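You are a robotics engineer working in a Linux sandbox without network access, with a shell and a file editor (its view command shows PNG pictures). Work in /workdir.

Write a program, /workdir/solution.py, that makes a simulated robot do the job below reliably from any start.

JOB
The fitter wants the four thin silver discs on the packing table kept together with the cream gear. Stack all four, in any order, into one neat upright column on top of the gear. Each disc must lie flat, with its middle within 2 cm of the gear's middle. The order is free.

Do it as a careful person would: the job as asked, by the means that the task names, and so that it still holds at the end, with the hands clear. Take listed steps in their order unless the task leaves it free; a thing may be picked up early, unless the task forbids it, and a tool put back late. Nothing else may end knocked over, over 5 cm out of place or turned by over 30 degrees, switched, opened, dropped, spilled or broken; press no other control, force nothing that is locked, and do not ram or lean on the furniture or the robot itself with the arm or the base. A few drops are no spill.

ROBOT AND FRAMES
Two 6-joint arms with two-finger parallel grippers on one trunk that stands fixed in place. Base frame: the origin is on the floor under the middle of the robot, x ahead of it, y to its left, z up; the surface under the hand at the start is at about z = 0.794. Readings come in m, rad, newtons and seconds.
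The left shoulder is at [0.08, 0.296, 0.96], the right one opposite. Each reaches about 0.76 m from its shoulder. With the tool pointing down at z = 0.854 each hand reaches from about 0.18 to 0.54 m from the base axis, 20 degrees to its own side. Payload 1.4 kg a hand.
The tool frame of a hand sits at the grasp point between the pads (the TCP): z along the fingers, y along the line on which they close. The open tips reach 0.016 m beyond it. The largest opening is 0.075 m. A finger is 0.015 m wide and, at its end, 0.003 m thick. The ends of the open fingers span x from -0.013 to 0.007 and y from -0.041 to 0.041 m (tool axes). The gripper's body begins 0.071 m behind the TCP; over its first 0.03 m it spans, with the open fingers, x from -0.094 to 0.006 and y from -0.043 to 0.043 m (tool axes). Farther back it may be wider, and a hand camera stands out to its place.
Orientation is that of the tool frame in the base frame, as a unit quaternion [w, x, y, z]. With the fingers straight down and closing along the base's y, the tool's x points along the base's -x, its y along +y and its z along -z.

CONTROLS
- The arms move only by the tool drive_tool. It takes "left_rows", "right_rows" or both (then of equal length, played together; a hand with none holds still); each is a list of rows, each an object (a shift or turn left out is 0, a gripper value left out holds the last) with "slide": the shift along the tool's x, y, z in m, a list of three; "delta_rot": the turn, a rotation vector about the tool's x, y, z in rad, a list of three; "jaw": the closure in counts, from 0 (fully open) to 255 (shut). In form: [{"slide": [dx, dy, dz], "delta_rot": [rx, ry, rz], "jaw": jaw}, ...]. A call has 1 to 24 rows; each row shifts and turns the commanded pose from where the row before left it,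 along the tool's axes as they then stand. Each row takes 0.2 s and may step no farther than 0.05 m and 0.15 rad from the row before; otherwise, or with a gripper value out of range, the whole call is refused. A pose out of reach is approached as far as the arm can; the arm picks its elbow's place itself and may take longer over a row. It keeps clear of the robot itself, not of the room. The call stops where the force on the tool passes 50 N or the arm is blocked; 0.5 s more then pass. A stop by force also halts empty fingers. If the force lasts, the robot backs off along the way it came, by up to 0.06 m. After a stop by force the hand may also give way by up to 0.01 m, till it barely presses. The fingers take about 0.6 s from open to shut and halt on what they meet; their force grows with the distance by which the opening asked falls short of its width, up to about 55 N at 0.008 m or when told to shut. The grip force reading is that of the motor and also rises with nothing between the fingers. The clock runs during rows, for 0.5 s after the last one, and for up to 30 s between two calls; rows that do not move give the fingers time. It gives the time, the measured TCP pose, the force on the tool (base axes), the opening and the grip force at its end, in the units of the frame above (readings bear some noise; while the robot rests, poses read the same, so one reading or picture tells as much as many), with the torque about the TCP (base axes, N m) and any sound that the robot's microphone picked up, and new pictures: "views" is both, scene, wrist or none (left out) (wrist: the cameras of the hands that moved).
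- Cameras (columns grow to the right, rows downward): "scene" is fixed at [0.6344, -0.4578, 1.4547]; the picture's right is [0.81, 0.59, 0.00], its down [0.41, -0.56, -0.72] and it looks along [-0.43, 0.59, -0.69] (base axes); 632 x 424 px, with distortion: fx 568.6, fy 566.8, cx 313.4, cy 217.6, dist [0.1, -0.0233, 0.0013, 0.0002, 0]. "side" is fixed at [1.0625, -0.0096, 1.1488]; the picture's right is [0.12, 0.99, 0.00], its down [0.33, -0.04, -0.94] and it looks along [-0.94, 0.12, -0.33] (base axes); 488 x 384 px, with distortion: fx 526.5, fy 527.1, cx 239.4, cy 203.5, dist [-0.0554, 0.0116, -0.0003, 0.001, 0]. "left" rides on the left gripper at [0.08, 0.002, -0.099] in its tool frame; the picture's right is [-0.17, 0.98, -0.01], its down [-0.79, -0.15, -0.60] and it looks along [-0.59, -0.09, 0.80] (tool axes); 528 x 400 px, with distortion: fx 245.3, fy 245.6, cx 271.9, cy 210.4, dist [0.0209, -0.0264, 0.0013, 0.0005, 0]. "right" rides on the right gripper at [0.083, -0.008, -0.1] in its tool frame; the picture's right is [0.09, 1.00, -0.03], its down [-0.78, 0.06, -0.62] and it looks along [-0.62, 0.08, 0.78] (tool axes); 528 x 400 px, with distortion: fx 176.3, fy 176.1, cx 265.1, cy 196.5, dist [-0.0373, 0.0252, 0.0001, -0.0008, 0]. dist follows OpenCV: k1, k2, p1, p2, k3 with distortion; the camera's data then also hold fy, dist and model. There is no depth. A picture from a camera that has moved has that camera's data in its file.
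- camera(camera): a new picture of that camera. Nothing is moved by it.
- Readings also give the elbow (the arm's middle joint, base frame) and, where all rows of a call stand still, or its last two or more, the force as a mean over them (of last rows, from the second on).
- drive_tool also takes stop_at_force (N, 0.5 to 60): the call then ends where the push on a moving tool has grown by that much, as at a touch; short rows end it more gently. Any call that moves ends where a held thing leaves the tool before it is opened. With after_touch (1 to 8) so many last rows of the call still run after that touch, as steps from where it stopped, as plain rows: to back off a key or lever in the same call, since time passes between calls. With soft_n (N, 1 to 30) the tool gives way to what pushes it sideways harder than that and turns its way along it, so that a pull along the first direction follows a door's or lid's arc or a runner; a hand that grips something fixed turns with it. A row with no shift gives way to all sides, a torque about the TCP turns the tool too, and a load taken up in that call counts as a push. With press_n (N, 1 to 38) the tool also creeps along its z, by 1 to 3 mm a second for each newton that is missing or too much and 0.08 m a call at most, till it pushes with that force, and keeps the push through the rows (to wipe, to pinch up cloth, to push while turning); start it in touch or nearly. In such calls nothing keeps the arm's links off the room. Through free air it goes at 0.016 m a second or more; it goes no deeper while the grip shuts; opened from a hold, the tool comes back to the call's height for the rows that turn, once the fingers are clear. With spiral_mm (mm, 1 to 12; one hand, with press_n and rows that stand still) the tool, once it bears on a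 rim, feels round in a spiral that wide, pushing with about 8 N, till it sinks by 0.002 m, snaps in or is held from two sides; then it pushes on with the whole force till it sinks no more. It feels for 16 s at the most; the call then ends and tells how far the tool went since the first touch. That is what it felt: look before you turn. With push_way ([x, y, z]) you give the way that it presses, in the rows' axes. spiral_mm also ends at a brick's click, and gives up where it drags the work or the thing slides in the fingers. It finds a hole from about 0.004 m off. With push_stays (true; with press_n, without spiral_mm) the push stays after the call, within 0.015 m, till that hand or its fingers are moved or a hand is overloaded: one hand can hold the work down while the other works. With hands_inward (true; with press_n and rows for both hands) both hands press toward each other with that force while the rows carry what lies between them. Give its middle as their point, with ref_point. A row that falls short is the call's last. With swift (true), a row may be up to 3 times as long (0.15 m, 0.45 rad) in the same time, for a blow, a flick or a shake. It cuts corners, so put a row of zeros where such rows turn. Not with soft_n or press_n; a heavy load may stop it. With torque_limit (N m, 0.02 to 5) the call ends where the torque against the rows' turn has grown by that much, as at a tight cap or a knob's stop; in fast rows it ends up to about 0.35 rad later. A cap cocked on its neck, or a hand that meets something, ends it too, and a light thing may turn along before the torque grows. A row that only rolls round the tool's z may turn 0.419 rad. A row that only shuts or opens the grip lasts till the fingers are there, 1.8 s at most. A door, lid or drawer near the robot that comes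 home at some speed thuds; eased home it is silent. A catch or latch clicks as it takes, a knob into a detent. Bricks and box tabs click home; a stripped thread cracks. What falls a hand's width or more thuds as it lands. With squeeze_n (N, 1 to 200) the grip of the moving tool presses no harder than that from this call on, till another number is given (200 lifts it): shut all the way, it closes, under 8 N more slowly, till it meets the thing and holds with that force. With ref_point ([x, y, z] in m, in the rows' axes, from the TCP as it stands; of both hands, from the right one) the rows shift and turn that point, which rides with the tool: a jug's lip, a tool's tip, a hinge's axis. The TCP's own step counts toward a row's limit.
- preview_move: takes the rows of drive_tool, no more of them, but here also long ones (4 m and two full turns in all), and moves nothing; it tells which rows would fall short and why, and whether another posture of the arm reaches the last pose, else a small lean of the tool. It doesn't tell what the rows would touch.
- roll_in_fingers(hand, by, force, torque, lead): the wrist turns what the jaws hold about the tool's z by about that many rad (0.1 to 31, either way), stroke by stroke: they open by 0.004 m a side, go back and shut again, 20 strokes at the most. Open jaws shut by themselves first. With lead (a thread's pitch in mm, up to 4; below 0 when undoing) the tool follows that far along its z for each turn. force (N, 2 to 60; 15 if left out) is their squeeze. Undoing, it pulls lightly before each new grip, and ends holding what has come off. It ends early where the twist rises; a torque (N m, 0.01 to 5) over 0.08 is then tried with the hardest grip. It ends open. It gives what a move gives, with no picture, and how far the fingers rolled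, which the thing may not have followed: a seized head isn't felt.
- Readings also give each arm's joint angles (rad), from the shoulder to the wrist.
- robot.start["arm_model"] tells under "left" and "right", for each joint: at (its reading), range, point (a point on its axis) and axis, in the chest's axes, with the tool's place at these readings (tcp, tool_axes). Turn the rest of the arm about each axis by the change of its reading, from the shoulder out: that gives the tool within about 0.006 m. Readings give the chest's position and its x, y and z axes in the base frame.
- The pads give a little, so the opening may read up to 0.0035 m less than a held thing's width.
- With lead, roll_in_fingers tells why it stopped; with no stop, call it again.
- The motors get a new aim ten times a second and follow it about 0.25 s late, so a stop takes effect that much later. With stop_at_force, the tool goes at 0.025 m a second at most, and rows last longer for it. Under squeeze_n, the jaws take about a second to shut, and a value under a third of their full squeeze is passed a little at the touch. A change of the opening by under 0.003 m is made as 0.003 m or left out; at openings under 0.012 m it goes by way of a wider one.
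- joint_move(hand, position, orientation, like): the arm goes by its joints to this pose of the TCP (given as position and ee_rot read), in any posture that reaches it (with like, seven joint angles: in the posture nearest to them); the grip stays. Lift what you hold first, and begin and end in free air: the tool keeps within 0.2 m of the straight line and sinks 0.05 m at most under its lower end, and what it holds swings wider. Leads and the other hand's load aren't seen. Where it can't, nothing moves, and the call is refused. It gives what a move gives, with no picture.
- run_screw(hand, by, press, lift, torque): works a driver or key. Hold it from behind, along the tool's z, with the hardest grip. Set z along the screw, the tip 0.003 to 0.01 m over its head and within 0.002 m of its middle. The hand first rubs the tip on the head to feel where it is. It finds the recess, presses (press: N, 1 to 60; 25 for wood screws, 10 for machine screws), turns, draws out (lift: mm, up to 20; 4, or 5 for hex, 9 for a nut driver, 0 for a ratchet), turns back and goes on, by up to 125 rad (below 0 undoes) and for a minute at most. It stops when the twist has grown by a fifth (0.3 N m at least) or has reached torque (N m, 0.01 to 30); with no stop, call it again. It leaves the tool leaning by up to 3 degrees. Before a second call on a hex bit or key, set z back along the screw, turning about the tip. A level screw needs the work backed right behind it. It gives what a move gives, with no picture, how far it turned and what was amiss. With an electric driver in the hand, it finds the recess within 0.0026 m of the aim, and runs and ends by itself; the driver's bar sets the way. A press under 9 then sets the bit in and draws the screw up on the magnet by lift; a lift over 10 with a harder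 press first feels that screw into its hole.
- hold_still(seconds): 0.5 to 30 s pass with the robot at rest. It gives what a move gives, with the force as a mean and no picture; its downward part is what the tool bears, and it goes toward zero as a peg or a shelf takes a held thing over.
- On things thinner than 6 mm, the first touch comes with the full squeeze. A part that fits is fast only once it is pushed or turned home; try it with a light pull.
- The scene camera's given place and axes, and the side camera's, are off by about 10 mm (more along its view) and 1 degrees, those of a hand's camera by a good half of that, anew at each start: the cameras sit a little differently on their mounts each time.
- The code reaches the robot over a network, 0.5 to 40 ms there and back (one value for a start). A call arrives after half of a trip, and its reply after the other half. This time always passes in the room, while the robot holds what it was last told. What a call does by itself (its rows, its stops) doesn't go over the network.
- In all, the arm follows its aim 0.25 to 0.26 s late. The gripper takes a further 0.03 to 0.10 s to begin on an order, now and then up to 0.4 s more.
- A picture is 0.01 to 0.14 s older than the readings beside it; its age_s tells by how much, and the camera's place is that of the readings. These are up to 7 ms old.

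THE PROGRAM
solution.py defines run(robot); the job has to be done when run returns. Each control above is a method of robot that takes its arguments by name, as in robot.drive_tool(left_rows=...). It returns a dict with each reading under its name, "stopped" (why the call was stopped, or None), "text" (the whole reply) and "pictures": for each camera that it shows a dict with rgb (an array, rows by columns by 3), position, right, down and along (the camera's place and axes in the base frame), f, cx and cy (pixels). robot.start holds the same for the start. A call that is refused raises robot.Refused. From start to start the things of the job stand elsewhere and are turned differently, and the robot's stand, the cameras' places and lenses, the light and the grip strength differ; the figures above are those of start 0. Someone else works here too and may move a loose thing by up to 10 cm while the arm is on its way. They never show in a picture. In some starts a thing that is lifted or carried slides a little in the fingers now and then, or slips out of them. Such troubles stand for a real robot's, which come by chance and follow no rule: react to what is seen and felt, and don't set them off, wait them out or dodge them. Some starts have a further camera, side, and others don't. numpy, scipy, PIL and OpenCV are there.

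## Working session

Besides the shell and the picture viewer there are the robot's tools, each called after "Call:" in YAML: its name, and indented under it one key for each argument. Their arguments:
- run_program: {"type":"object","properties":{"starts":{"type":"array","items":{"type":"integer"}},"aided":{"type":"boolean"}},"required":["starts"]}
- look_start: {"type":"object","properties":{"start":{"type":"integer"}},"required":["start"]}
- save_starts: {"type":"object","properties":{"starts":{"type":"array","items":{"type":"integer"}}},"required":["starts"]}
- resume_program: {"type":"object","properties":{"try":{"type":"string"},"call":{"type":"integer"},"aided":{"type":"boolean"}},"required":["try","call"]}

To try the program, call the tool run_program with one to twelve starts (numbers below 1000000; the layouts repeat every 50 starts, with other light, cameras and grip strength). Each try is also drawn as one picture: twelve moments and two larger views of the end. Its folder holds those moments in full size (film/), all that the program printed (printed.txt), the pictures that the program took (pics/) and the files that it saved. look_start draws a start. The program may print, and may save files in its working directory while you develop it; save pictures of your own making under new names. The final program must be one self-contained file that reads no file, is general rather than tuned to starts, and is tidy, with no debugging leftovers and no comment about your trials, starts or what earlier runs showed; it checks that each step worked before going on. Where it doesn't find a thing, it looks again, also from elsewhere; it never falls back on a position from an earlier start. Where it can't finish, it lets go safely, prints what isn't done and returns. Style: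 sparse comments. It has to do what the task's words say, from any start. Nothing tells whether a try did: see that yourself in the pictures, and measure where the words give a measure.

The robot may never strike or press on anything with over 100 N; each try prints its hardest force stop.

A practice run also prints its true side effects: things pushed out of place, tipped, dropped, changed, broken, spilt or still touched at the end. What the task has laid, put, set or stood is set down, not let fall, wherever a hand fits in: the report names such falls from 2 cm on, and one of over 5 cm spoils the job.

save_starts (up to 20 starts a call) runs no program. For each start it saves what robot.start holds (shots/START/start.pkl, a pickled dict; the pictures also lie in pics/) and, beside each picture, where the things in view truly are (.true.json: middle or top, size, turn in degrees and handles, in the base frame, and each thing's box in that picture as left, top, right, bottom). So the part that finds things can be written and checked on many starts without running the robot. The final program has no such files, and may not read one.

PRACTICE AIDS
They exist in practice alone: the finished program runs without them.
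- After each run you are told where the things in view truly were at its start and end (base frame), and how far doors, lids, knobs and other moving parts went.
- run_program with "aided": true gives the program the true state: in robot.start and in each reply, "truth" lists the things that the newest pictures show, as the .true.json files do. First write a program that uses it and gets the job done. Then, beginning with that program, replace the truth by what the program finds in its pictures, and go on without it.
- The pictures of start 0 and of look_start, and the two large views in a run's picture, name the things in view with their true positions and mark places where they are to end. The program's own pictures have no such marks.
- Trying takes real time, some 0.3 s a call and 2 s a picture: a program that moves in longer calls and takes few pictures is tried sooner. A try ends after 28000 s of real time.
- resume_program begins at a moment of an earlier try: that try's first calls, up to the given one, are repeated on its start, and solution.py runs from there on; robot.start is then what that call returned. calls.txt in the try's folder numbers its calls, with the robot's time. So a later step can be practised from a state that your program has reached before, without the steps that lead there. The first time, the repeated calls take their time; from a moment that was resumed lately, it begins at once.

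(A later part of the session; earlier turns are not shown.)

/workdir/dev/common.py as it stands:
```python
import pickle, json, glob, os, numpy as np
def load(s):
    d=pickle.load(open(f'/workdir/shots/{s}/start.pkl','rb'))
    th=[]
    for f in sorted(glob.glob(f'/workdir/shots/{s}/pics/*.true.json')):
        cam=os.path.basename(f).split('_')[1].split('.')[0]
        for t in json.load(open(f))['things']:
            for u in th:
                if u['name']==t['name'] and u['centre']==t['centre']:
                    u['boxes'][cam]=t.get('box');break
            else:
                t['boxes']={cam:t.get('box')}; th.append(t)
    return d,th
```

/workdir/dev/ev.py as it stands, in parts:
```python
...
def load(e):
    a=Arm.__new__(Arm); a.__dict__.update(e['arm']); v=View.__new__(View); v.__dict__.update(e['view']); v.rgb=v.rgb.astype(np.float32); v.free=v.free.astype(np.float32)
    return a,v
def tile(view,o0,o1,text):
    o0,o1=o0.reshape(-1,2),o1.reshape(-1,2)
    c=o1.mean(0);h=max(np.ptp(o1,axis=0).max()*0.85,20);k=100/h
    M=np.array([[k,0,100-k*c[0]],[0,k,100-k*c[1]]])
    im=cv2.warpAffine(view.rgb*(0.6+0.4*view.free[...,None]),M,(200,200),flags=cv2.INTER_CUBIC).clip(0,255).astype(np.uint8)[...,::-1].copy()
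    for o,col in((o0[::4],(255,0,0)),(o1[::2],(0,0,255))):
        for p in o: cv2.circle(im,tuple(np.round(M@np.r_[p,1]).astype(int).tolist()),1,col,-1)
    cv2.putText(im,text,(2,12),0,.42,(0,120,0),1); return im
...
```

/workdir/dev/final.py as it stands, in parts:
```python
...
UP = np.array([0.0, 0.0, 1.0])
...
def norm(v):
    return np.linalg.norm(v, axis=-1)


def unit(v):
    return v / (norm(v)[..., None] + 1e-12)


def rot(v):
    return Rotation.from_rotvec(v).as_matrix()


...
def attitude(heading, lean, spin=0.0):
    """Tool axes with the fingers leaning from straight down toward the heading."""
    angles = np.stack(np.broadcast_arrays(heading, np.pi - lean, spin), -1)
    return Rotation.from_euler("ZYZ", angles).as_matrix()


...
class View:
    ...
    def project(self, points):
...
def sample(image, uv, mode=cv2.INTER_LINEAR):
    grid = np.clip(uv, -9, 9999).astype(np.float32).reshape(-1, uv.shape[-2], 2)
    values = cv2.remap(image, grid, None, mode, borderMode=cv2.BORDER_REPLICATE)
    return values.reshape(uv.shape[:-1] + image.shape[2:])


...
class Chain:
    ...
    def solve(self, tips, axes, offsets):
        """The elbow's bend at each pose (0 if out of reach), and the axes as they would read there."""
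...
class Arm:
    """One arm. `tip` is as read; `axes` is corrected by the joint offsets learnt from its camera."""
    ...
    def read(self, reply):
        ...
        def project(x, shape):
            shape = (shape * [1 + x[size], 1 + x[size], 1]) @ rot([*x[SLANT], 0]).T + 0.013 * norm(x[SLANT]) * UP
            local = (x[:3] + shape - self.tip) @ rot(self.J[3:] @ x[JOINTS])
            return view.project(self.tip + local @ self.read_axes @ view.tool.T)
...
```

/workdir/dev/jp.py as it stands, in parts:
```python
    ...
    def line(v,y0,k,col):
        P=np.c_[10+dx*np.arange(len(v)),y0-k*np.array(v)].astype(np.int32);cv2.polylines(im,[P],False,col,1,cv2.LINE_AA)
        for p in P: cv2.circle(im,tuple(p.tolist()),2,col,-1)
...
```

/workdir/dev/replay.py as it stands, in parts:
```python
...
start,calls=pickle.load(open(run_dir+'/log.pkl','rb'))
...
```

```bash
cd /workdir/runs && head -60 016_start2/dev.txt | cut -c1-300
```

```text
[  0    0.0]  map [gear(0.491,-0.069 s1.00 d0.06) ring(0.647,-0.099 s0.69 d0.06) disc(0.398,-0.288 s0.50 d0.06) disc(0.563,-0.295 s0.50 d0.06) disc(0.720,0.060 s0.47 d0.06) disc(0.546,0.176 s0.40 d0.06)]
[  0    0.0]  find  right gear(0.491,-0.069 s1.00 d0.06) 
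[  3    5.3]    map [gear(0.473,-0.057 s1.00 d0.03) disc(0.728,0.076 s0.46 d0.03) disc(0.522,-0.298 s0.39 d0.03) ring(0.647,-0.099 s0.69 d0.06) disc(0.398,-0.288 s0.50 d0.06) disc(0.546,0.176 s0.40 d0.06)]
[  3    5.3]    sight right gear True q0.96 tgt [ 0.4687 -0.0639  0.8084] sd [10.2  7.4 11. ] h 129.2 tgt-true [ 1.7 10.1 10.4] rot [-0.4  0.3 -0.1] sc [0.    0.032] lens 2 
[  3    5.3]  find  left disc(0.724,0.069 s0.46 d0.03) 
[  7   14.1]    map [ring(0.647,-0.159 s0.87 d0.03) disc(0.726,0.018 s0.64 d0.03) disc(0.631,-0.113 s0.39 d0.03) disc(0.518,-0.305 s0.39 d0.03) disc(0.398,-0.288 s0.50 d0.06) disc(0.546,0.176 s0.40 d0.06) gear(0.469,-0.064 s1.00 d0.01)]
[  7   14.1]    sight left disc True q0.84 tgt [0.7372 0.0164 0.8008] sd [6.7 7.1 7.3] h 136.9 tgt-true [ 40.2 -25.6   2.8] rot [-0.8 -4.3  0. ] sc [0.002 0.   ] lens 1 
[  7   14.1]  recover  
[  8   15.5]  find  right disc(0.642,-0.114 s0.39 d0.03) 
[ 11   23.5]    map [gear(0.469,-0.064 s1.00 d0.01) ring(0.643,-0.090 s0.67 d0.03) disc(0.737,0.016 s0.64 d0.01) disc(0.518,-0.305 s0.39 d0.03) disc(0.398,-0.288 s0.50 d0.06) disc(0.546,0.176 s0.40 d0.06)]
[ 13   26.1]    map [gear(0.469,-0.064 s1.00 d0.01) ring(0.647,-0.086 s0.76 d0.03) disc(0.712,0.054 s0.56 d0.03) disc(0.518,-0.305 s0.39 d0.03) disc(0.398,-0.288 s0.50 d0.06) disc(0.546,0.176 s0.40 d0.06)]
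[ 15   29.6]    map [gear(0.469,-0.064 s1.00 d0.01) ring(0.644,-0.090 s0.43 d0.03) disc(0.523,-0.294 s0.58 d0.03) disc(0.723,0.061 s0.51 d0.03) disc(0.398,-0.288 s0.50 d0.06) disc(0.546,0.176 s0.40 d0.06)]
[ 15   29.6]    SETBACK the disc is not where it was thought to be
[ 15   29.6]  recover  
[ 16   30.4]  find  left disc(0.723,0.061 s0.51 d0.03) 
[ 19   38.3]    map [gear(0.903,0.303 s0.48 d0.03) ring(0.665,-0.168 s0.88 d0.03) disc(0.746,0.014 s0.73 d0.03) disc(0.644,-0.114 s0.40 d0.03) gear(0.469,-0.064 s1.00 d0.01) disc(0.523,-0.294 s0.58 d0.03) disc(0.398,-0.288 s0.50 d0.06) disc(0.546,0.176 s0.40 d0.06)]
[ 19   38.3]    sight left disc True q0.86 tgt [0.742  0.0168 0.8058] sd [7.7 8.7 6.8] h 148.9 tgt-true [ 45.  -25.2   7.8] rot [-0.9 -5.3  0. ] sc [0.003 0.   ] lens 1 
[ 19   38.3]  recover  
[ 20   39.7]  find  right disc(0.640,-0.111 s0.40 d0.03) 
[ 23   47.8]    map [gear(0.469,-0.064 s1.00 d0.01) ring(0.643,-0.089 s0.67 d0.03) disc(0.712,0.046 s0.47 d0.03) gear(0.899,0.306 s0.48 d0.03) disc(0.523,-0.294 s0.58 d0.03) disc(0.398,-0.288 s0.50 d0.06) disc(0.546,0.176 s0.40 d0.06)]
[ 25   50.4]    map [gear(0.469,-0.064 s1.00 d0.01) ring(0.646,-0.087 s0.76 d0.03) disc(0.714,0.054 s0.58 d0.03) gear(0.899,0.306 s0.48 d0.03) disc(0.523,-0.294 s0.58 d0.03) disc(0.398,-0.288 s0.50 d0.06) disc(0.546,0.176 s0.40 d0.06)]
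[ 27   53.9]    map [gear(0.469,-0.064 s1.00 d0.01) ring(0.643,-0.090 s0.44 d0.03) disc(0.522,-0.294 s0.58 d0.03) disc(0.725,0.059 s0.51 d0.03) gear(0.899,0.306 s0.48 d0.03) disc(0.398,-0.288 s0.50 d0.06) disc(0.546,0.176 s0.40 d0.06)]
[ 27   53.9]    SETBACK the disc is not where it was thought to be
[ 27   53.9]  recover  
[ 28   54.8]  find  left disc(0.725,0.059 s0.51 d0.03) 
[ 31   62.4]    map [gear(0.910,0.302 s0.45 d0.03) ring(0.670,-0.168 s0.87 d0.03) disc(0.751,0.012 s0.73 d0.03) gear(0.469,-0.064 s1.00 d0.01) disc(0.522,-0.294 s0.58 d0.03) disc(0.398,-0.288 s0.50 d0.06) disc(0.546,0.176 s0.40 d0.06)]
[ 31   62.4]    sight left disc True q0.89 tgt [0.7438 0.0172 0.8085] sd [8.1 9.4 6.6] h 155.5 tgt-true [ 46.8 -24.8  10.5] rot [-0.8 -5.7  0. ] sc [0.003 0.   ] lens 2 
[ 31   62.4]  recover  
[ 32   63.8]  find  right disc(0.398,-0.288 s0.50 d0.06) 
[ 35   70.0]    map [gear(0.469,-0.064 s1.00 d0.01) disc(0.359,-0.305 s0.69 d0.03) disc(0.521,-0.313 s0.45 d0.03) gear(0.903,0.307 s0.45 d0.03) ring(0.664,-0.164 s0.87 d0.03) disc(0.546,0.176 s0.40 d0.06) disc(0.744,0.017 s0.73 d0.01)]
[ 35   70.0]    sight right disc True q0.91 tgt [ 0.3562 -0.3047  0.7992] sd [8.6 6.  4.5] h 148.1 tgt-true [4.2 3.3 1.2] rot [-0.2  1.8 -0. ] sc [-0.002  0.04 ] lens 3 
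[ 35   70.0]  pick  right disc(0.356,-0.305 s0.69 d0.01) 1 
[ 36   70.0]    stance head-1 lean16
[ 38   72.8]    sight right disc True q0.93 tgt [ 0.3517 -0.3119  0.8017] sd [2.6 1.9 3.4] h 86.5 tgt-true [-0.3 -3.9  3.7] rot [-2.4  4.1 -0.2] sc [0.002 0.039] lens 4 
[ 40   74.8]    sight right disc True q0.93 tgt [ 0.3514 -0.3106  0.8024] sd [1.8 1.  2.7] h 58.8 tgt-true [-0.6 -2.6  4.4] rot [-1.5  3.8  1.6] sc [0.002 0.041] lens 5 
[ 42   76.8]    sight right disc True q0.90 tgt [ 0.351  -0.3091  0.8027] sd [1.6 0.5 1.9] h 29.8 tgt-true [-1.  -1.1  4.7] rot [-1.   3.5  1.8] sc [0.002 0.044] lens 6 
[ 42   76.8]    grasp  right [ 0.351  -0.3091  0.8027] head-1 lean16 1 {'on_table': True}
[ 43   78.9]      grip 0.056 -> 0.0561 tip-tgt [ 1.3 -0.9 28.9]
[ 55   87.7]      lowered {'to_touch': True} True tip-goal [ 1.5  0.  -3.7] h -3.7 elbow 2.38 
[ 57   91.1]      grip 0 -> 0.0391 tip-tgt [-1.8 -0.3 -3.8]
[ 59   94.2]  stack  
[ 60   94.2]    stance head30 lean16
[ 62   97.8]    sight right gear True q0.93 tgt [ 0.4651 -0.0665  0.8022] sd [2.7 2.  4.1] h 71.1 tgt-true [-1.9  7.5  4.2] rot [-3.   3.1  1.9] sc [0.012 0.06 ] lens 6 
[ 62   97.8]    disc_near q0.92 shift [ 1.1  0.6 -0.3] slant 1.7 true tilt 1
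[ 64   99.8]    sight right gear True q0.95 tgt [ 0.4642 -0.0668  0.8035] sd [2.3 1.7 3.2] h 40.2 tgt-true [-2.8  7.2  5.5] rot [-3.1  3.2  1.9] sc [0.012 0.044] lens 6 
[ 64   99.8]    disc_near q0.95 shift [ 0.   0.3 -0.5] slant 1.9 true tilt 0
[ 68  102.9]    lowered {'to_touch': False} False tip-goal [0.4 0.6 1.8] h 26.6 elbow 1.48 ('TRUEHOVER', [-2.0, 0.0, 6.7], 1)
[ 69  104.2]    grip 0.056 -> 0.0561 tip-tgt [-3.4 -2.3 24.9]
[ 72  107.7]    grip 0.075 -> 0.075 tip-tgt [-5.9 -3.5 76.2]
[ 72  107.7]    inspect  right 
[ 73  108.4]      sight right gear True q0.95 tgt [ 0.4638 -0.0671  0.8042] sd [2.4 1.8 3. ] h 75.4 tgt-true [-3.2  6.9  6.2] rot [-3.1  3.2  1.9] sc [0.011 0.042] lens 7 
[ 73  108.4]      disc_near q0.93 shift [-0.4  0.3 -1.4] slant 0.6 true tilt 0
[ 73  108.4]    COLUMN [([-1.0, 0.0, 2.0], 0)] gear [0.467, -0.074, 0.809] -> [0.5]
[ 73  108.4]  find  right disc(0.744,0.017 s0.73 d0.01) 
[ 76  113.8]    map [ring(0.635,-0.100 s0.49 d0.03) disc(0.687,0.038 s0.67 d0.03) disc(0.516,0.150 s0.61 d0.03) gear(0.464,-0.067 s1.00 d0.01) disc(0.518,-0.312 s0.45 d0.03) gear(0.903,0.307 s0.45 d0.03) ring(0.664,-0.164 s0.87 d0.03)]
[ 76  113.8]    sight right disc True q0.80 tgt [0.6888 0.039  0.8117] sd [4.2 3.4 2.8] h 133.9 tgt-true [-8.2 -3.  13.7] rot [-3.4  2.9  1.3] sc [0.011 0.047] lens 7 
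[ 76  113.8]  drag  right disc(0.689,0.039 s0.67 d0.01) 
[ 78  116.7]    sight right disc True q0.80 tgt [0.6899 0.0473 0.8072] sd [2.8 2.3 1.5] h 83.2 tgt-true [-7.1  5.3  9.2] rot [-3.6  4.   1.1] sc [0.014 0.061] lens 7 
[ 79  121.6]    grip 0 -> 0.0 tip-tgt [-71.7 -26.1  82.4]
[ 87  131.8]    pic tip [0.67   0.034  0.8404] aim-tip [ 2.  -0.7 -4.8] [0.697, 0.042, 0.8] 0
```

```bash
cd /workdir/runs && grep -nE -B6 -A3 "SETBACK the disc is not seen" 016_start18/dev.txt | cut -c1-260
```

```text
120-[201  232.5]    lowered {'to_touch': False} False tip-goal [0.6 1.1 1.1] h 40.9 elbow 1.21 ('TRUEHOVER', [2.0, 1.0, 2.7], 1)
121-[202  233.8]    grip 0.056 -> 0.056 tip-tgt [ 3.8 -2.  40.9]
122-[205  237.2]    grip 0.075 -> 0.075 tip-tgt [ 3.3 -1.4 77.6]
123-[205  237.2]    inspect  left 
124-[206  237.9]      sight left gear True q0.93 tgt [ 0.4636 -0.0675  0.7897] sd [1.6 1.6 2. ] h 76.8 tgt-true [-0.4  3.5 -1.3] rot [ 0.9 -2.3 -0. ] sc [0.009 0.053] lens 3 
125-[206  237.9]      disc_near q0.55 shift [ 3.1  0.2 -1.6] slant 0.6 true tilt 0
126:[206  237.9]      SETBACK the disc is not seen lying flat on the column
127:[206  237.9]    SETBACK the disc is not seen lying flat on the column
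128-[206  237.9]  recover  
129-[207  238.9]  find  left gear(0.464,-0.062 s1.00 d0.03) 
130-[210  242.7]    map [gear(0.458,-0.058 s0.71 d0.03) ring(0.642,-0.113 s0.42 d0.03) ring(0.864,0.198 s0.63 d0.06)]
131-[210  242.7]    sight left gear True q0.94 tgt [ 0.4642 -0.0632  0.7905] sd [3.8 3.6 3.4] h 147.2 tgt-true [ 0.2  7.8 -0.5] rot [ 0.7 -2.4 -0.4] sc [0.009 0.032] lens 3 
132-[210  242.7]  inspect  left 
133-[211  243.6]    sight left gear True q0.95 tgt [ 0.4641 -0.0631  0.7911] sd [3.7 3.5 3.3] h 146.7 tgt-true [0.1 7.9 0.1] rot [ 0.7 -2.5 -0.4] sc [0.009 0.038] lens 3 
134-[211  243.6]    disc_near q0.49 shift [1.5 1.4 0. ] slant 0.4 true tilt 0
135:[211  243.6]    SETBACK the disc is not seen lying flat on the column
136-[211  243.6]  recover  
137-[212  244.5]  search  
138-[214  248.0]    map [gear(0.464,-0.063 s1.00 d0.01) ring(0.649,-0.118 s0.42 d0.03) ring(0.864,0.198 s0.64 d0.06)]
```

View /workdir/runs/016_start8/film.png

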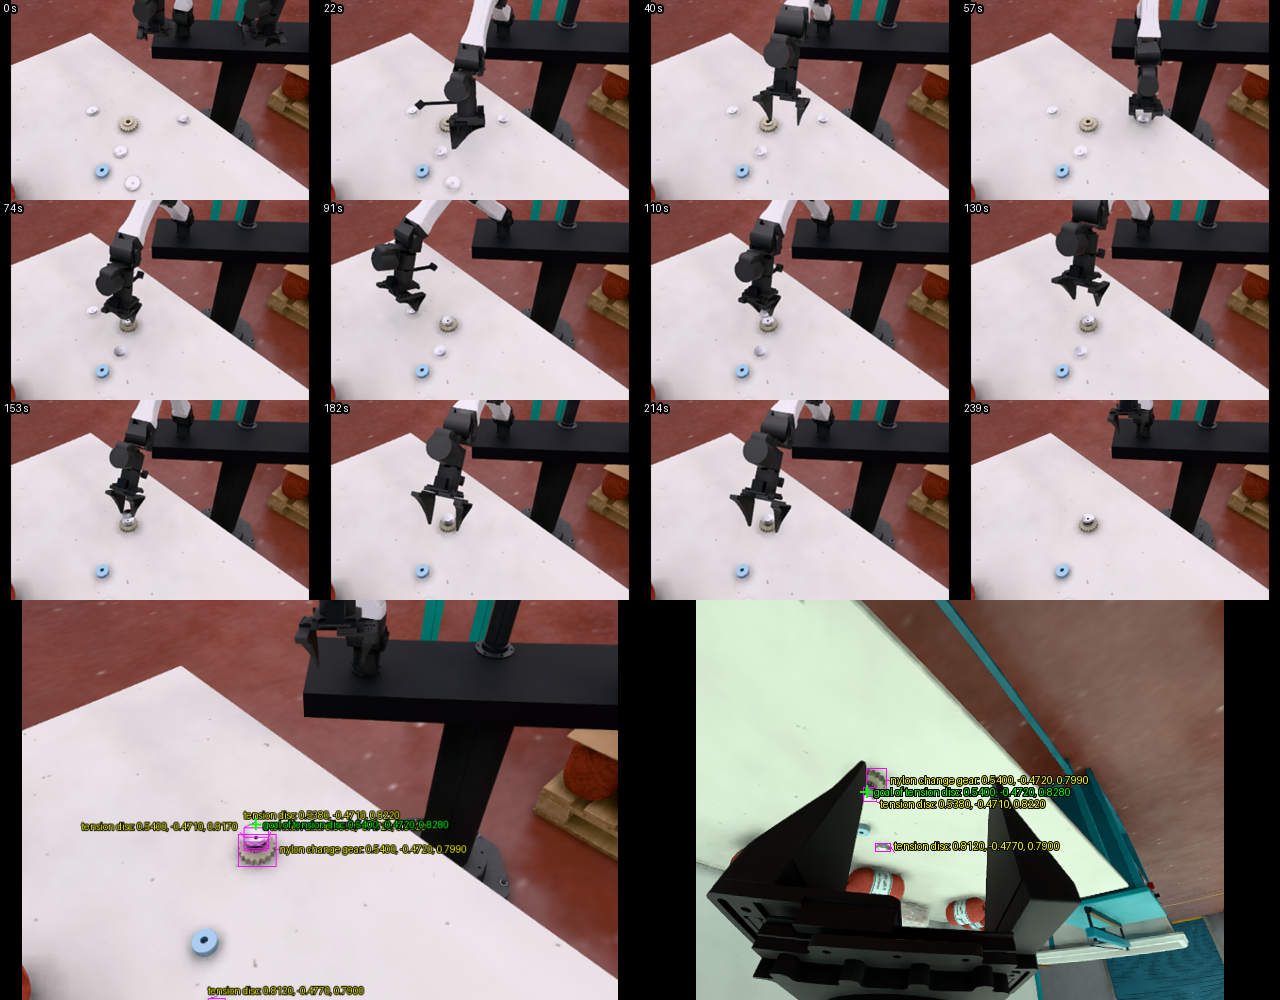

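```bash
cd /workdir/dev && cat replay.py t4.py dr.py; python - <<'E'
import pickle,numpy as np
s=pickle.load(open('/workdir/shots/8/start.pkl','rb'))
m=s['arm_model']['right']
for k,v in m.items(): print(k,v)
E
```

```text
# usage: replay.py RUN [cur]  -> replays logged replies through the run's (or current) solution, draws fits
import sys,pickle,os,numpy as np,cv2
run_dir='/workdir/runs/'+sys.argv[1]
src=open('/workdir/solution.py' if 'cur' in sys.argv else run_dir+'/solution.py').read()
import types
m=types.ModuleType('sol');sys.modules['sol']=m;G=m.__dict__;exec(src,G)
start,calls=pickle.load(open(run_dir+'/log.pkl','rb'))
class Fake:
    class Refused(Exception):pass
    def __init__(s): s.start=start;s.i=0
    def __getattr__(s,n):
        def call(**kw):
            name,k,rep=calls[s.i];s.i+=1
            if isinstance(rep,str): raise s.Refused(rep)
            return rep
        return call
tiles=[]
def onfit(name,a,r):
    view=a[0]
    if name=='fit_rim': o0,o1=a[1](a[2],G['RIM']),a[1](r[0],G['RIM'])
    else:
        w=np.vstack([G['GEAR_R']*G['CIRCLE'],G['GEAR_R']*G['CIRCLE']+G['WHEEL_H']*G['UP']]);o0,o1=a[1](a[2],w),a[1](r[0],w)
    c=o1.mean(0);h=max(np.ptp(o1,axis=0).max()*0.85,20);k=110/h
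    M=np.array([[k,0,110-k*c[0]],[0,k,110-k*c[1]]])
    im=cv2.warpAffine(view.rgb*(0.6+0.4*view.free[...,None]),M,(220,220),flags=cv2.INTER_CUBIC).clip(0,255).astype(np.uint8)[...,::-1].copy()
    for o,col in((o0[::4],(255,0,0)),(o1[::2],(0,0,255))):
        for p in o: cv2.circle(im,tuple(np.round(M@np.r_[p,1]).astype(int).tolist()),1,col,-1)
    cv2.putText(im,'%d q%.2f'%(len(G['_S']['calls']),r[2]),(2,12),0,.45,(0,255,0),1);tiles.append(im)
G['_S']['out']='/workdir/dev/replay.txt';G['_S']['onfit']=onfit
G['run'](Fake())
while len(tiles)%8: tiles.append(np.zeros((220,220,3),np.uint8))
rows=[np.hstack(tiles[i:i+8]) for i in range(0,len(tiles),8)]
for i in range(0,len(rows),5): cv2.imwrite('/workdir/dev/fits%d.png'%(i//5),np.vstack(rows[i:i+5]))
print(len(tiles),'tiles')
from common import *
import time,sys
exec(open('final.py').read())
class R: pass
def job(s):
    d,th=load(s); r=R(); r.start=d; j=Job(r)
    for t in th:
        if 'yarn' in t['name']: continue
        xy=np.array(t['centre'][:2])
        j.things.append(Thing('disc',xy,DISC_R,DISC_H) if 'disc' in t['name'] else Thing('gear',xy,GEAR_R,COLUMN_H) if 'gear' in t['name'] else Thing('other',xy,.023,.043))
    j.open_places=TopView(View(d['pictures']['scene']),(0.38,0),(0.56,1.12),TABLE_GUESS).open_places(.08)
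    return j
if __name__=='__main__':
  for s in range(40):
    j=job(s);t0=time.time()
    print(s,*['%s%s:%.1f'%(p.arm.side[0],'DRAG' if p.lean is None else round(np.degrees(LEANS[p.lean])),p.cost) for p in j.plans(j.arms,j.loose)],'t%.1f'%(time.time()-t0),end=' | ' if s%2==0 else '\n')
import sys,re,pickle,numpy as np
from final import *
np.set_printoptions(precision=1,suppress=True,linewidth=250)
for d in sys.argv[1:]:
    L=open(d+'/dev.txt').read().split('\n'); calls=None
    for i,l in enumerate(L):
        if re.search(r'\]\s+drag ',l):
            side=l.split()[-4] if False else ('left' if ' left ' in l else 'right')
            low=[x for x in L[i+1:i+6] if 'lowered' in x]
            if not low: continue
            n=int(low[0][1:5].split()[0])
            calls=calls or pickle.load(open(d+'/log.pkl','rb'))[1]
            def st(k):
                r=calls[k-1][2]; w,x,y,z=r[side+'_ee_rot']; R=Rotation.from_quat([x,y,z,w]).as_matrix(); tip=np.array(r[side+'_position'])+R@TIP
                t=min([t for t in r['truth'] if 'disc' in t['name']],key=lambda t:norm(t['centre']-tip)); return tip,np.array(t['centre']),r[side+'_ft_force'],R
            t0,d0,f0,R=st(n); print(d[-8:],side,n,'reach %.3f lean %.0f'%(norm(d0[:2]-[.06,.3 if side=='left' else -.3]),np.degrees(np.arccos(-R[2,2]))),'f',f0,end=' ')
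            for k in range(n+1,n+9):
                t1,d1,f1,_=st(k)
                if t1[2]-t0[2]>0.03: print('final disc %.0f'%(1e3*norm(d1-d0)),end=''); break
                print('| tip %.0f dz %.1f disc %.0f fz %.0f'%(1e3*norm((t1-t0)[:2]),1e3*(t1-t0)[2],1e3*norm(d1-d0),f1[2]),end=' ')
            print()
at [-0.38345, -0.03944, 0.0, 1.92161, 1.25768, 1.56783, -0.38903]
range [[-2.58309, 3.01942], [-1.53589, 2.05949], [0.0, 0.0], [0.03491, 3.05433], [-1.53589, 1.53589], [0.03491, 3.10669], [-2.05949, 2.05949]]
point [[0.06, -0.3, -0.0409], [0.0786, -0.3075, 0.0], [0.0786, -0.3075, 0.0], [0.0689, -0.3036, 0.2638], [0.3022, -0.3977, 0.2459], [0.339, -0.4125, 0.172], [0.3024, -0.3977, 0.1366]]
axis [[0.0, 0.0, 1.0], [0.3741, 0.9274, 0.0], [0.0, 0.0, 0.0], [0.3741, 0.9274, 0.0], [0.3741, 0.9274, 0.0], [-0.9274, 0.3741, -0.0018], [0.0028, 0.002, -1.0]]
slides [False, False, False, False, False, False, False]
tcp [0.2588, -0.3977, 0.0055]
tool_axes [[-1.0, -0.0055, -0.0028], [-0.0055, 1.0, 0.002], [0.0028, 0.002, -1.0]]
```

```bash
cd /workdir/dev && ls; python replay.py 016_start18 | tail -1; ls -la fits*.png; grep -c . replay.txt; grep -n "dragging go first\|def fetch" -A3 v10/p4_job.py | head -20
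```

```text
a1.py
an1.py
build.sh
col.py
common.py
dr.py
ds.py
e1.py
e2.py
e3.py
e4.py
e5.py
ed.py
ev.py
ev2.py
ev3.py
ev4.py
ev5.py
explib.py
final.py
fits0.png
fits1.png
gf.png
gf.py
harness.py
jp.py
kin.py
ln.py
m.png
m0.png
m1.png
mkset.py
p0_head.py
p1_vision.py
p2_fit.py
p3_arm.py
p4_job.py
plot.py
r.py
replay.py
replay.txt
sets
t1.py
t2.py
t3.py
t4.py
tr.py
v.png
v1.png
v10
v2.png
vis0.py
xbase.py
z.png
56 tiles
-rw-r--r-- 1 agent agent 2183400 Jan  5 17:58 fits0.png
-rw-r--r-- 1 agent agent  691813 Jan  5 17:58 fits1.png
141
```

View /workdir/dev/fits1.png

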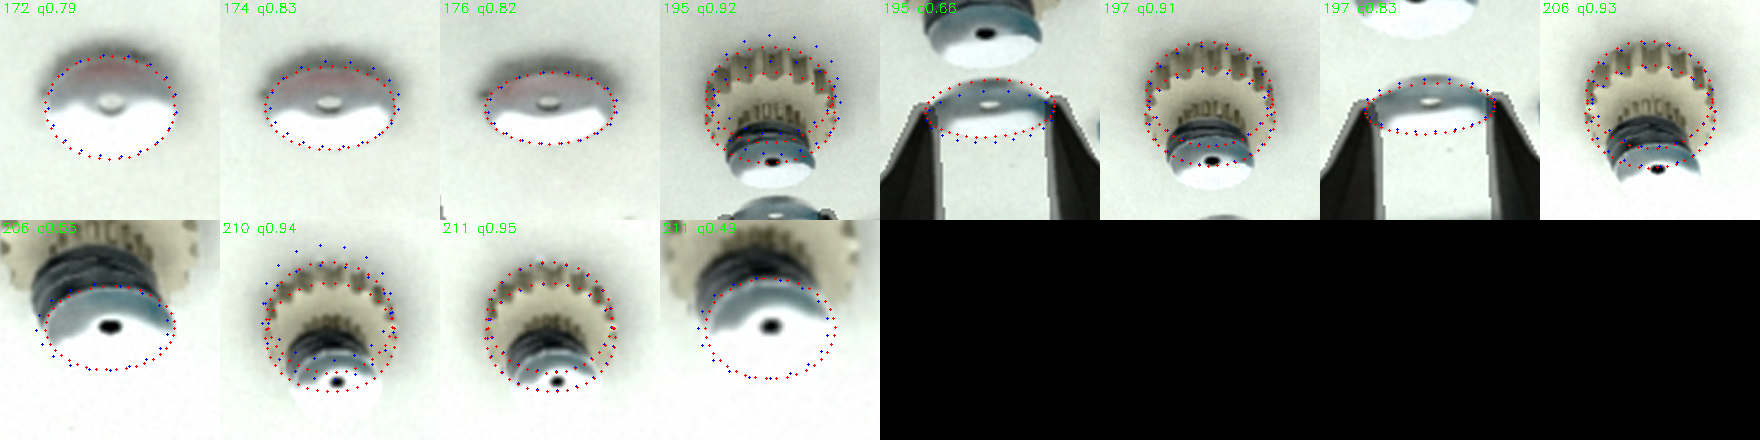

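```bash
cd /workdir && ls runs/016_start8 runs/016_start8/film; python dev/dr.py 2>/dev/null; cd dev; for s in 1 2 18 22 31 36; do grep -E "\]  drag|pic tip" -A0 ../runs/016_start$s/dev.txt | cut -c1-150; done; sed -i 's/L\[i+1:i+6\]/L[i+1:i+9]/' dr.py; python dr.py ../runs/016_start{1,2,18,22,31,36}
```

```text
runs/016_start8:
calls.txt
dev.txt
film
film.png
log.pkl
pics
printed.txt
solution.py

runs/016_start8/film:
00_0s.png
01_22s.png
02_40s.png
03_57s.png
04_74s.png
05_91s.png
06_110s.png
07_130s.png
08_153s.png
09_182s.png
10_214s.png
11_239s.png
[  6   16.9]  drag  right disc(0.691,-0.007 s0.64 d0.01) 
--
[ 15   33.7]    pic tip [ 0.6799 -0.0045  0.8269] aim-tip [ 1.8  0.4 -3.5] [0.696, -0.003, 0.794] 0
--
[ 17   35.6]    pic tip [ 0.6922 -0.0016  0.815 ] aim-tip [-1.  -1.5 -7.2] [0.696, -0.003, 0.794] 0
--
[ 35   61.0]  drag  right disc(0.598,-0.052 s0.54 d0.01) 
--
[ 44   79.1]    pic tip [ 0.5868 -0.0652  0.8214] aim-tip [-0.5 -1.7 -9. ] [0.595, -0.052, 0.794] 0
--
[ 46   80.9]    pic tip [ 0.5867 -0.0706  0.8042] aim-tip [ 3.   0.8 -4.7] [0.595, -0.052, 0.794] 0
[ 76  113.8]  drag  right disc(0.689,0.039 s0.67 d0.01) 
--
[ 87  131.8]    pic tip [0.67   0.034  0.8404] aim-tip [ 2.  -0.7 -4.8] [0.697, 0.042, 0.8] 0
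--
[ 89  133.6]    pic tip [0.6898 0.04   0.8315] aim-tip [ 0.  -3.2 -8.1] [0.697, 0.042, 0.8] 0
[  6   14.2]  drag  left disc(0.663,0.029 s0.49 d0.01) 
--
[ 14   29.7]    pic tip [0.6568 0.0499 0.8105] aim-tip [ 1.8 -1.5 -4.2] [0.668, 0.026, 0.793] 0
--
[ 16   31.5]    pic tip [0.6697 0.039  0.8074] aim-tip [-1.5 -0.1 -8.2] [0.668, 0.026, 0.793] 0
[  6   11.5]  drag  right disc(0.745,-0.485 s0.60 d0.01) 
--
[ 16   28.7]    pic tip [ 0.7361 -0.497   0.8426] aim-tip [ 1.   1.6 -7.8] [0.75, -0.481, 0.786] 0
--
[ 18   30.6]    pic tip [ 0.741  -0.4902  0.818 ] aim-tip [ 0.5  0.8 -4.7] [0.75, -0.481, 0.786] 0
[ 89   92.9]  drag  right disc(0.655,-0.552 s0.55 d0.01) 
--
[ 99  110.2]    pic tip [ 0.6432 -0.5409  0.8155] aim-tip [ 3.1  1.8 -2.9] [0.65, -0.548, 0.784] 0
--
[101  112.0]    pic tip [ 0.649  -0.5405  0.8011] aim-tip [ 3.1  2.6 -3.8] [0.65, -0.548, 0.784] 0
[126  136.5]  drag  left disc(0.639,0.592 s0.59 d0.01) 
--
[136  153.9]    pic tip [0.6168 0.5984 0.8243] aim-tip [-0.6 -0.7 -6.8] [0.63, 0.593, 0.79] 0
--
[138  155.8]    pic tip [0.6209 0.5973 0.812 ] aim-tip [-1.6 -2.4 -9.5] [0.63, 0.593, 0.79] 0
6_start1 right 27 reach 0.710 lean 40 f [2.2, 0.2, 3.3] | tip 5 dz -1.0 disc 4 fz 4 | tip 104 dz -2.4 disc 103 fz 3 | tip 120 dz 0.1 disc 120 fz -3 final disc 120
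6_start1 right 57 reach 0.598 lean 24 f [-4.4, -1.7, 4.9] | tip 9 dz -1.2 disc 9 fz 8 | tip 34 dz -2.0 disc 34 fz 5 | tip 65 dz 1.5 disc 57 fz 1 final disc 57
6_start2 right 98 reach 0.728 lean 61 f [-8.5, -5.6, 5.2] | tip 3 dz -3.8 disc 2 fz 1 | tip 119 dz -6.0 disc 109 fz 4 | tip 121 dz -3.0 disc 117 fz -1 final disc 117
_start18 left 26 reach 0.674 lean 33 f [-1.0, 1.0, 3.8] | tip 8 dz -1.3 disc 9 fz 5 | tip 71 dz -2.6 disc 70 fz 4 | tip 94 dz 0.3 disc 93 fz -1 final disc 93
_start22 right 27 reach 0.721 lean 47 f [5.4, -2.3, 1.3] | tip 5 dz -2.7 disc 9 fz 2 | tip 115 dz -4.7 disc 108 fz 2 | tip 122 dz -1.8 disc 120 fz -4 final disc 120
_start31 right 112 reach 0.646 lean 31 f [-6.2, 2.5, 4.5] | tip 8 dz -1.2 disc 8 fz 6 | tip 54 dz -1.6 disc 53 fz 4 | tip 79 dz 0.8 disc 77 fz -1 final disc 77
_start36 left 148 reach 0.651 lean 33 f [-5.0, -2.5, 5.0] | tip 8 dz -0.6 disc 9 fz 6 | tip 59 dz -1.5 disc 57 fz 5 | tip 80 dz 0.9 disc 81 fz -1 final disc 81
```

```bash
cd /workdir/dev && cat common.py ed.py; python - <<'E'
from common import *
exec(open('final.py').read())
class R: pass
tiles=[]
for s in range(40):
    d,th=load(s)
    if 'side' not in d['pictures']: continue
    r=R(); r.start=d
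    v=View(d['pictures']['side'])
    for side in ('left','right'):
        a=Arm(r,side)
        c=v.project(a.tip+0.06*UP)
        if not(40<c[0]<v.rgb.shape[1]-40 and 50<c[1]<v.rgb.shape[0]-40) or abs(unit(a.tip-v.position)[1])>0.15: continue
        g=np.arange(-0.11,0.11,0.0005)
        P=a.tip+0.09*UP+g[None,:,None]*[0,1,0]-g[:,None,None]*UP+[0.02,0,0]
        im=sample(v.rgb,v.project(P),cv2.INTER_CUBIC).clip(0,255)
        im=(255*(im/255)**.6).astype(np.uint8)[...,::-1].copy()
        for k in range(0,440,20): cv2.line(im,(k,430),(k,440),(0,0,255)); cv2.line(im,(0,k),(10,k),(0,0,255))
        tiles.append(im)
print(len(tiles)); cv2.imwrite('z.png',np.hstack(tiles[:3]))
E
```

```text
import pickle, json, glob, os, numpy as np
def load(s):
    d=pickle.load(open(f'/workdir/shots/{s}/start.pkl','rb'))
    th=[]
    for f in sorted(glob.glob(f'/workdir/shots/{s}/pics/*.true.json')):
        cam=os.path.basename(f).split('_')[1].split('.')[0]
        for t in json.load(open(f))['things']:
            for u in th:
                if u['name']==t['name'] and u['centre']==t['centre']:
                    u['boxes'][cam]=t.get('box');break
            else:
                t['boxes']={cam:t.get('box')}; th.append(t)
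    return d,th
def edit(f,*pairs):
    s=open(f).read()
    for a,b in pairs:
        assert s.count(a)==1,(f,s.count(a),a)
        s=s.replace(a,b)
    open(f,'w').write(s)
def between(f,a,b,new):
    s=open(f).read(); i=s.index(a); j=s.index(b,i) if b else len(s); open(f,'w').write(s[:i]+new+s[j:])
11
```

View /workdir/dev/z.png

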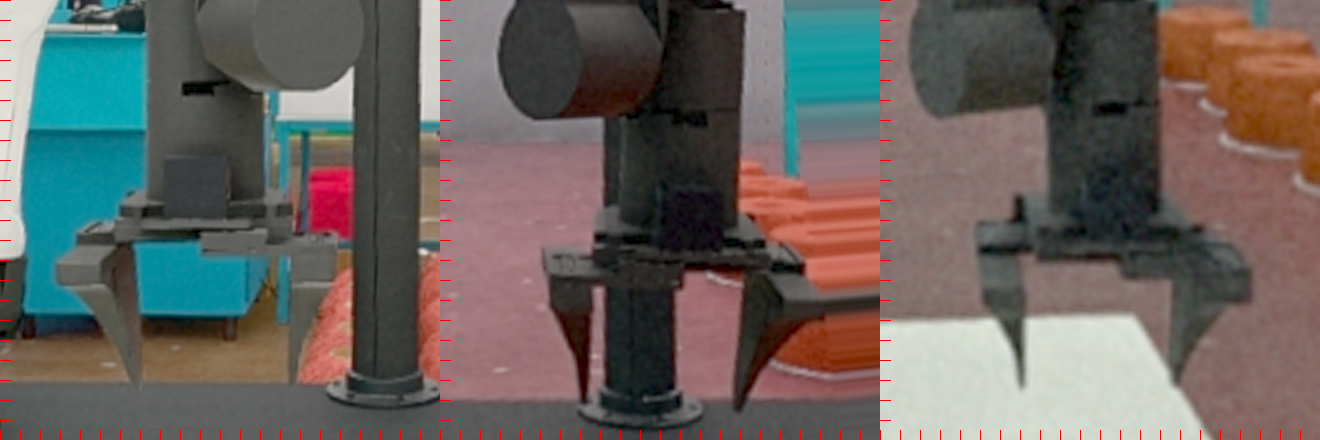

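```bash
cd /workdir/dev && python - <<'E'
from common import *
exec(open('final.py').read())
class R: pass
d,th=load(8); r=R(); r.start=d; a=Arm(r,'right'); c=a.chain
e=np.linspace(0,1,101); q=np.tile(c.at,(101,1)); q[:,2]=e
# straight elbow
def wrist(qq):
    R,shift=np.eye(3),0; P=[]
    for p,ax,an in zip(c.points,c.axes,qq-c.at):
        P.append(R@p+shift); R=R@rot(an*ax); shift=P[-1]-R@p
    return norm(P[3]-P[1])
w=[wrist(x) for x in q]; print('straight',e[np.argmax(w)],max(w),w[45],w[50],w[68])
for low in (0.68,0.5,0.4):
    c.low[2]=low
    out=[]
    for lean in (46,54,60,64,68,72):
        ds=np.arange(0.68,0.8,0.002)
        A=attitude(0,np.radians(lean),np.pi/2)
        sgn=-np.sign(A[2,1])
        tips=np.c_[c.foot[0]+ds,c.foot[1]+0*ds,0.795+0*ds]-sgn*A[:,1]*0.014
        b=c.solve(tips,np.tile(A,(len(ds),1,1)),np.zeros(6))[0]
        out.append(ds[b>0].max().round(3))
    print(low,out)
E
grep -h "Looking again: the disc is no longer" -c ../runs/0{10,16}_start*/printed.txt | tr '\n' ' '
```

```text
straight 0.24 0.5162056337241139 0.5133686936501677 0.511857738034354 0.5037798018254371
0.68 [np.float64(0.694), np.float64(0.72), np.float64(0.736), np.float64(0.744), np.float64(0.75), np.float64(0.754)]
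0.5 [np.float64(0.702), np.float64(0.728), np.float64(0.744), np.float64(0.752), np.float64(0.758), np.float64(0.764)]
0.4 [np.float64(0.706), np.float64(0.73), np.float64(0.746), np.float64(0.754), np.float64(0.76), np.float64(0.766)]
0 0 0 0 0 0 0 0 0 0 0 0 1 0 0 0 1 1 1 0 0 0 0 1 
```

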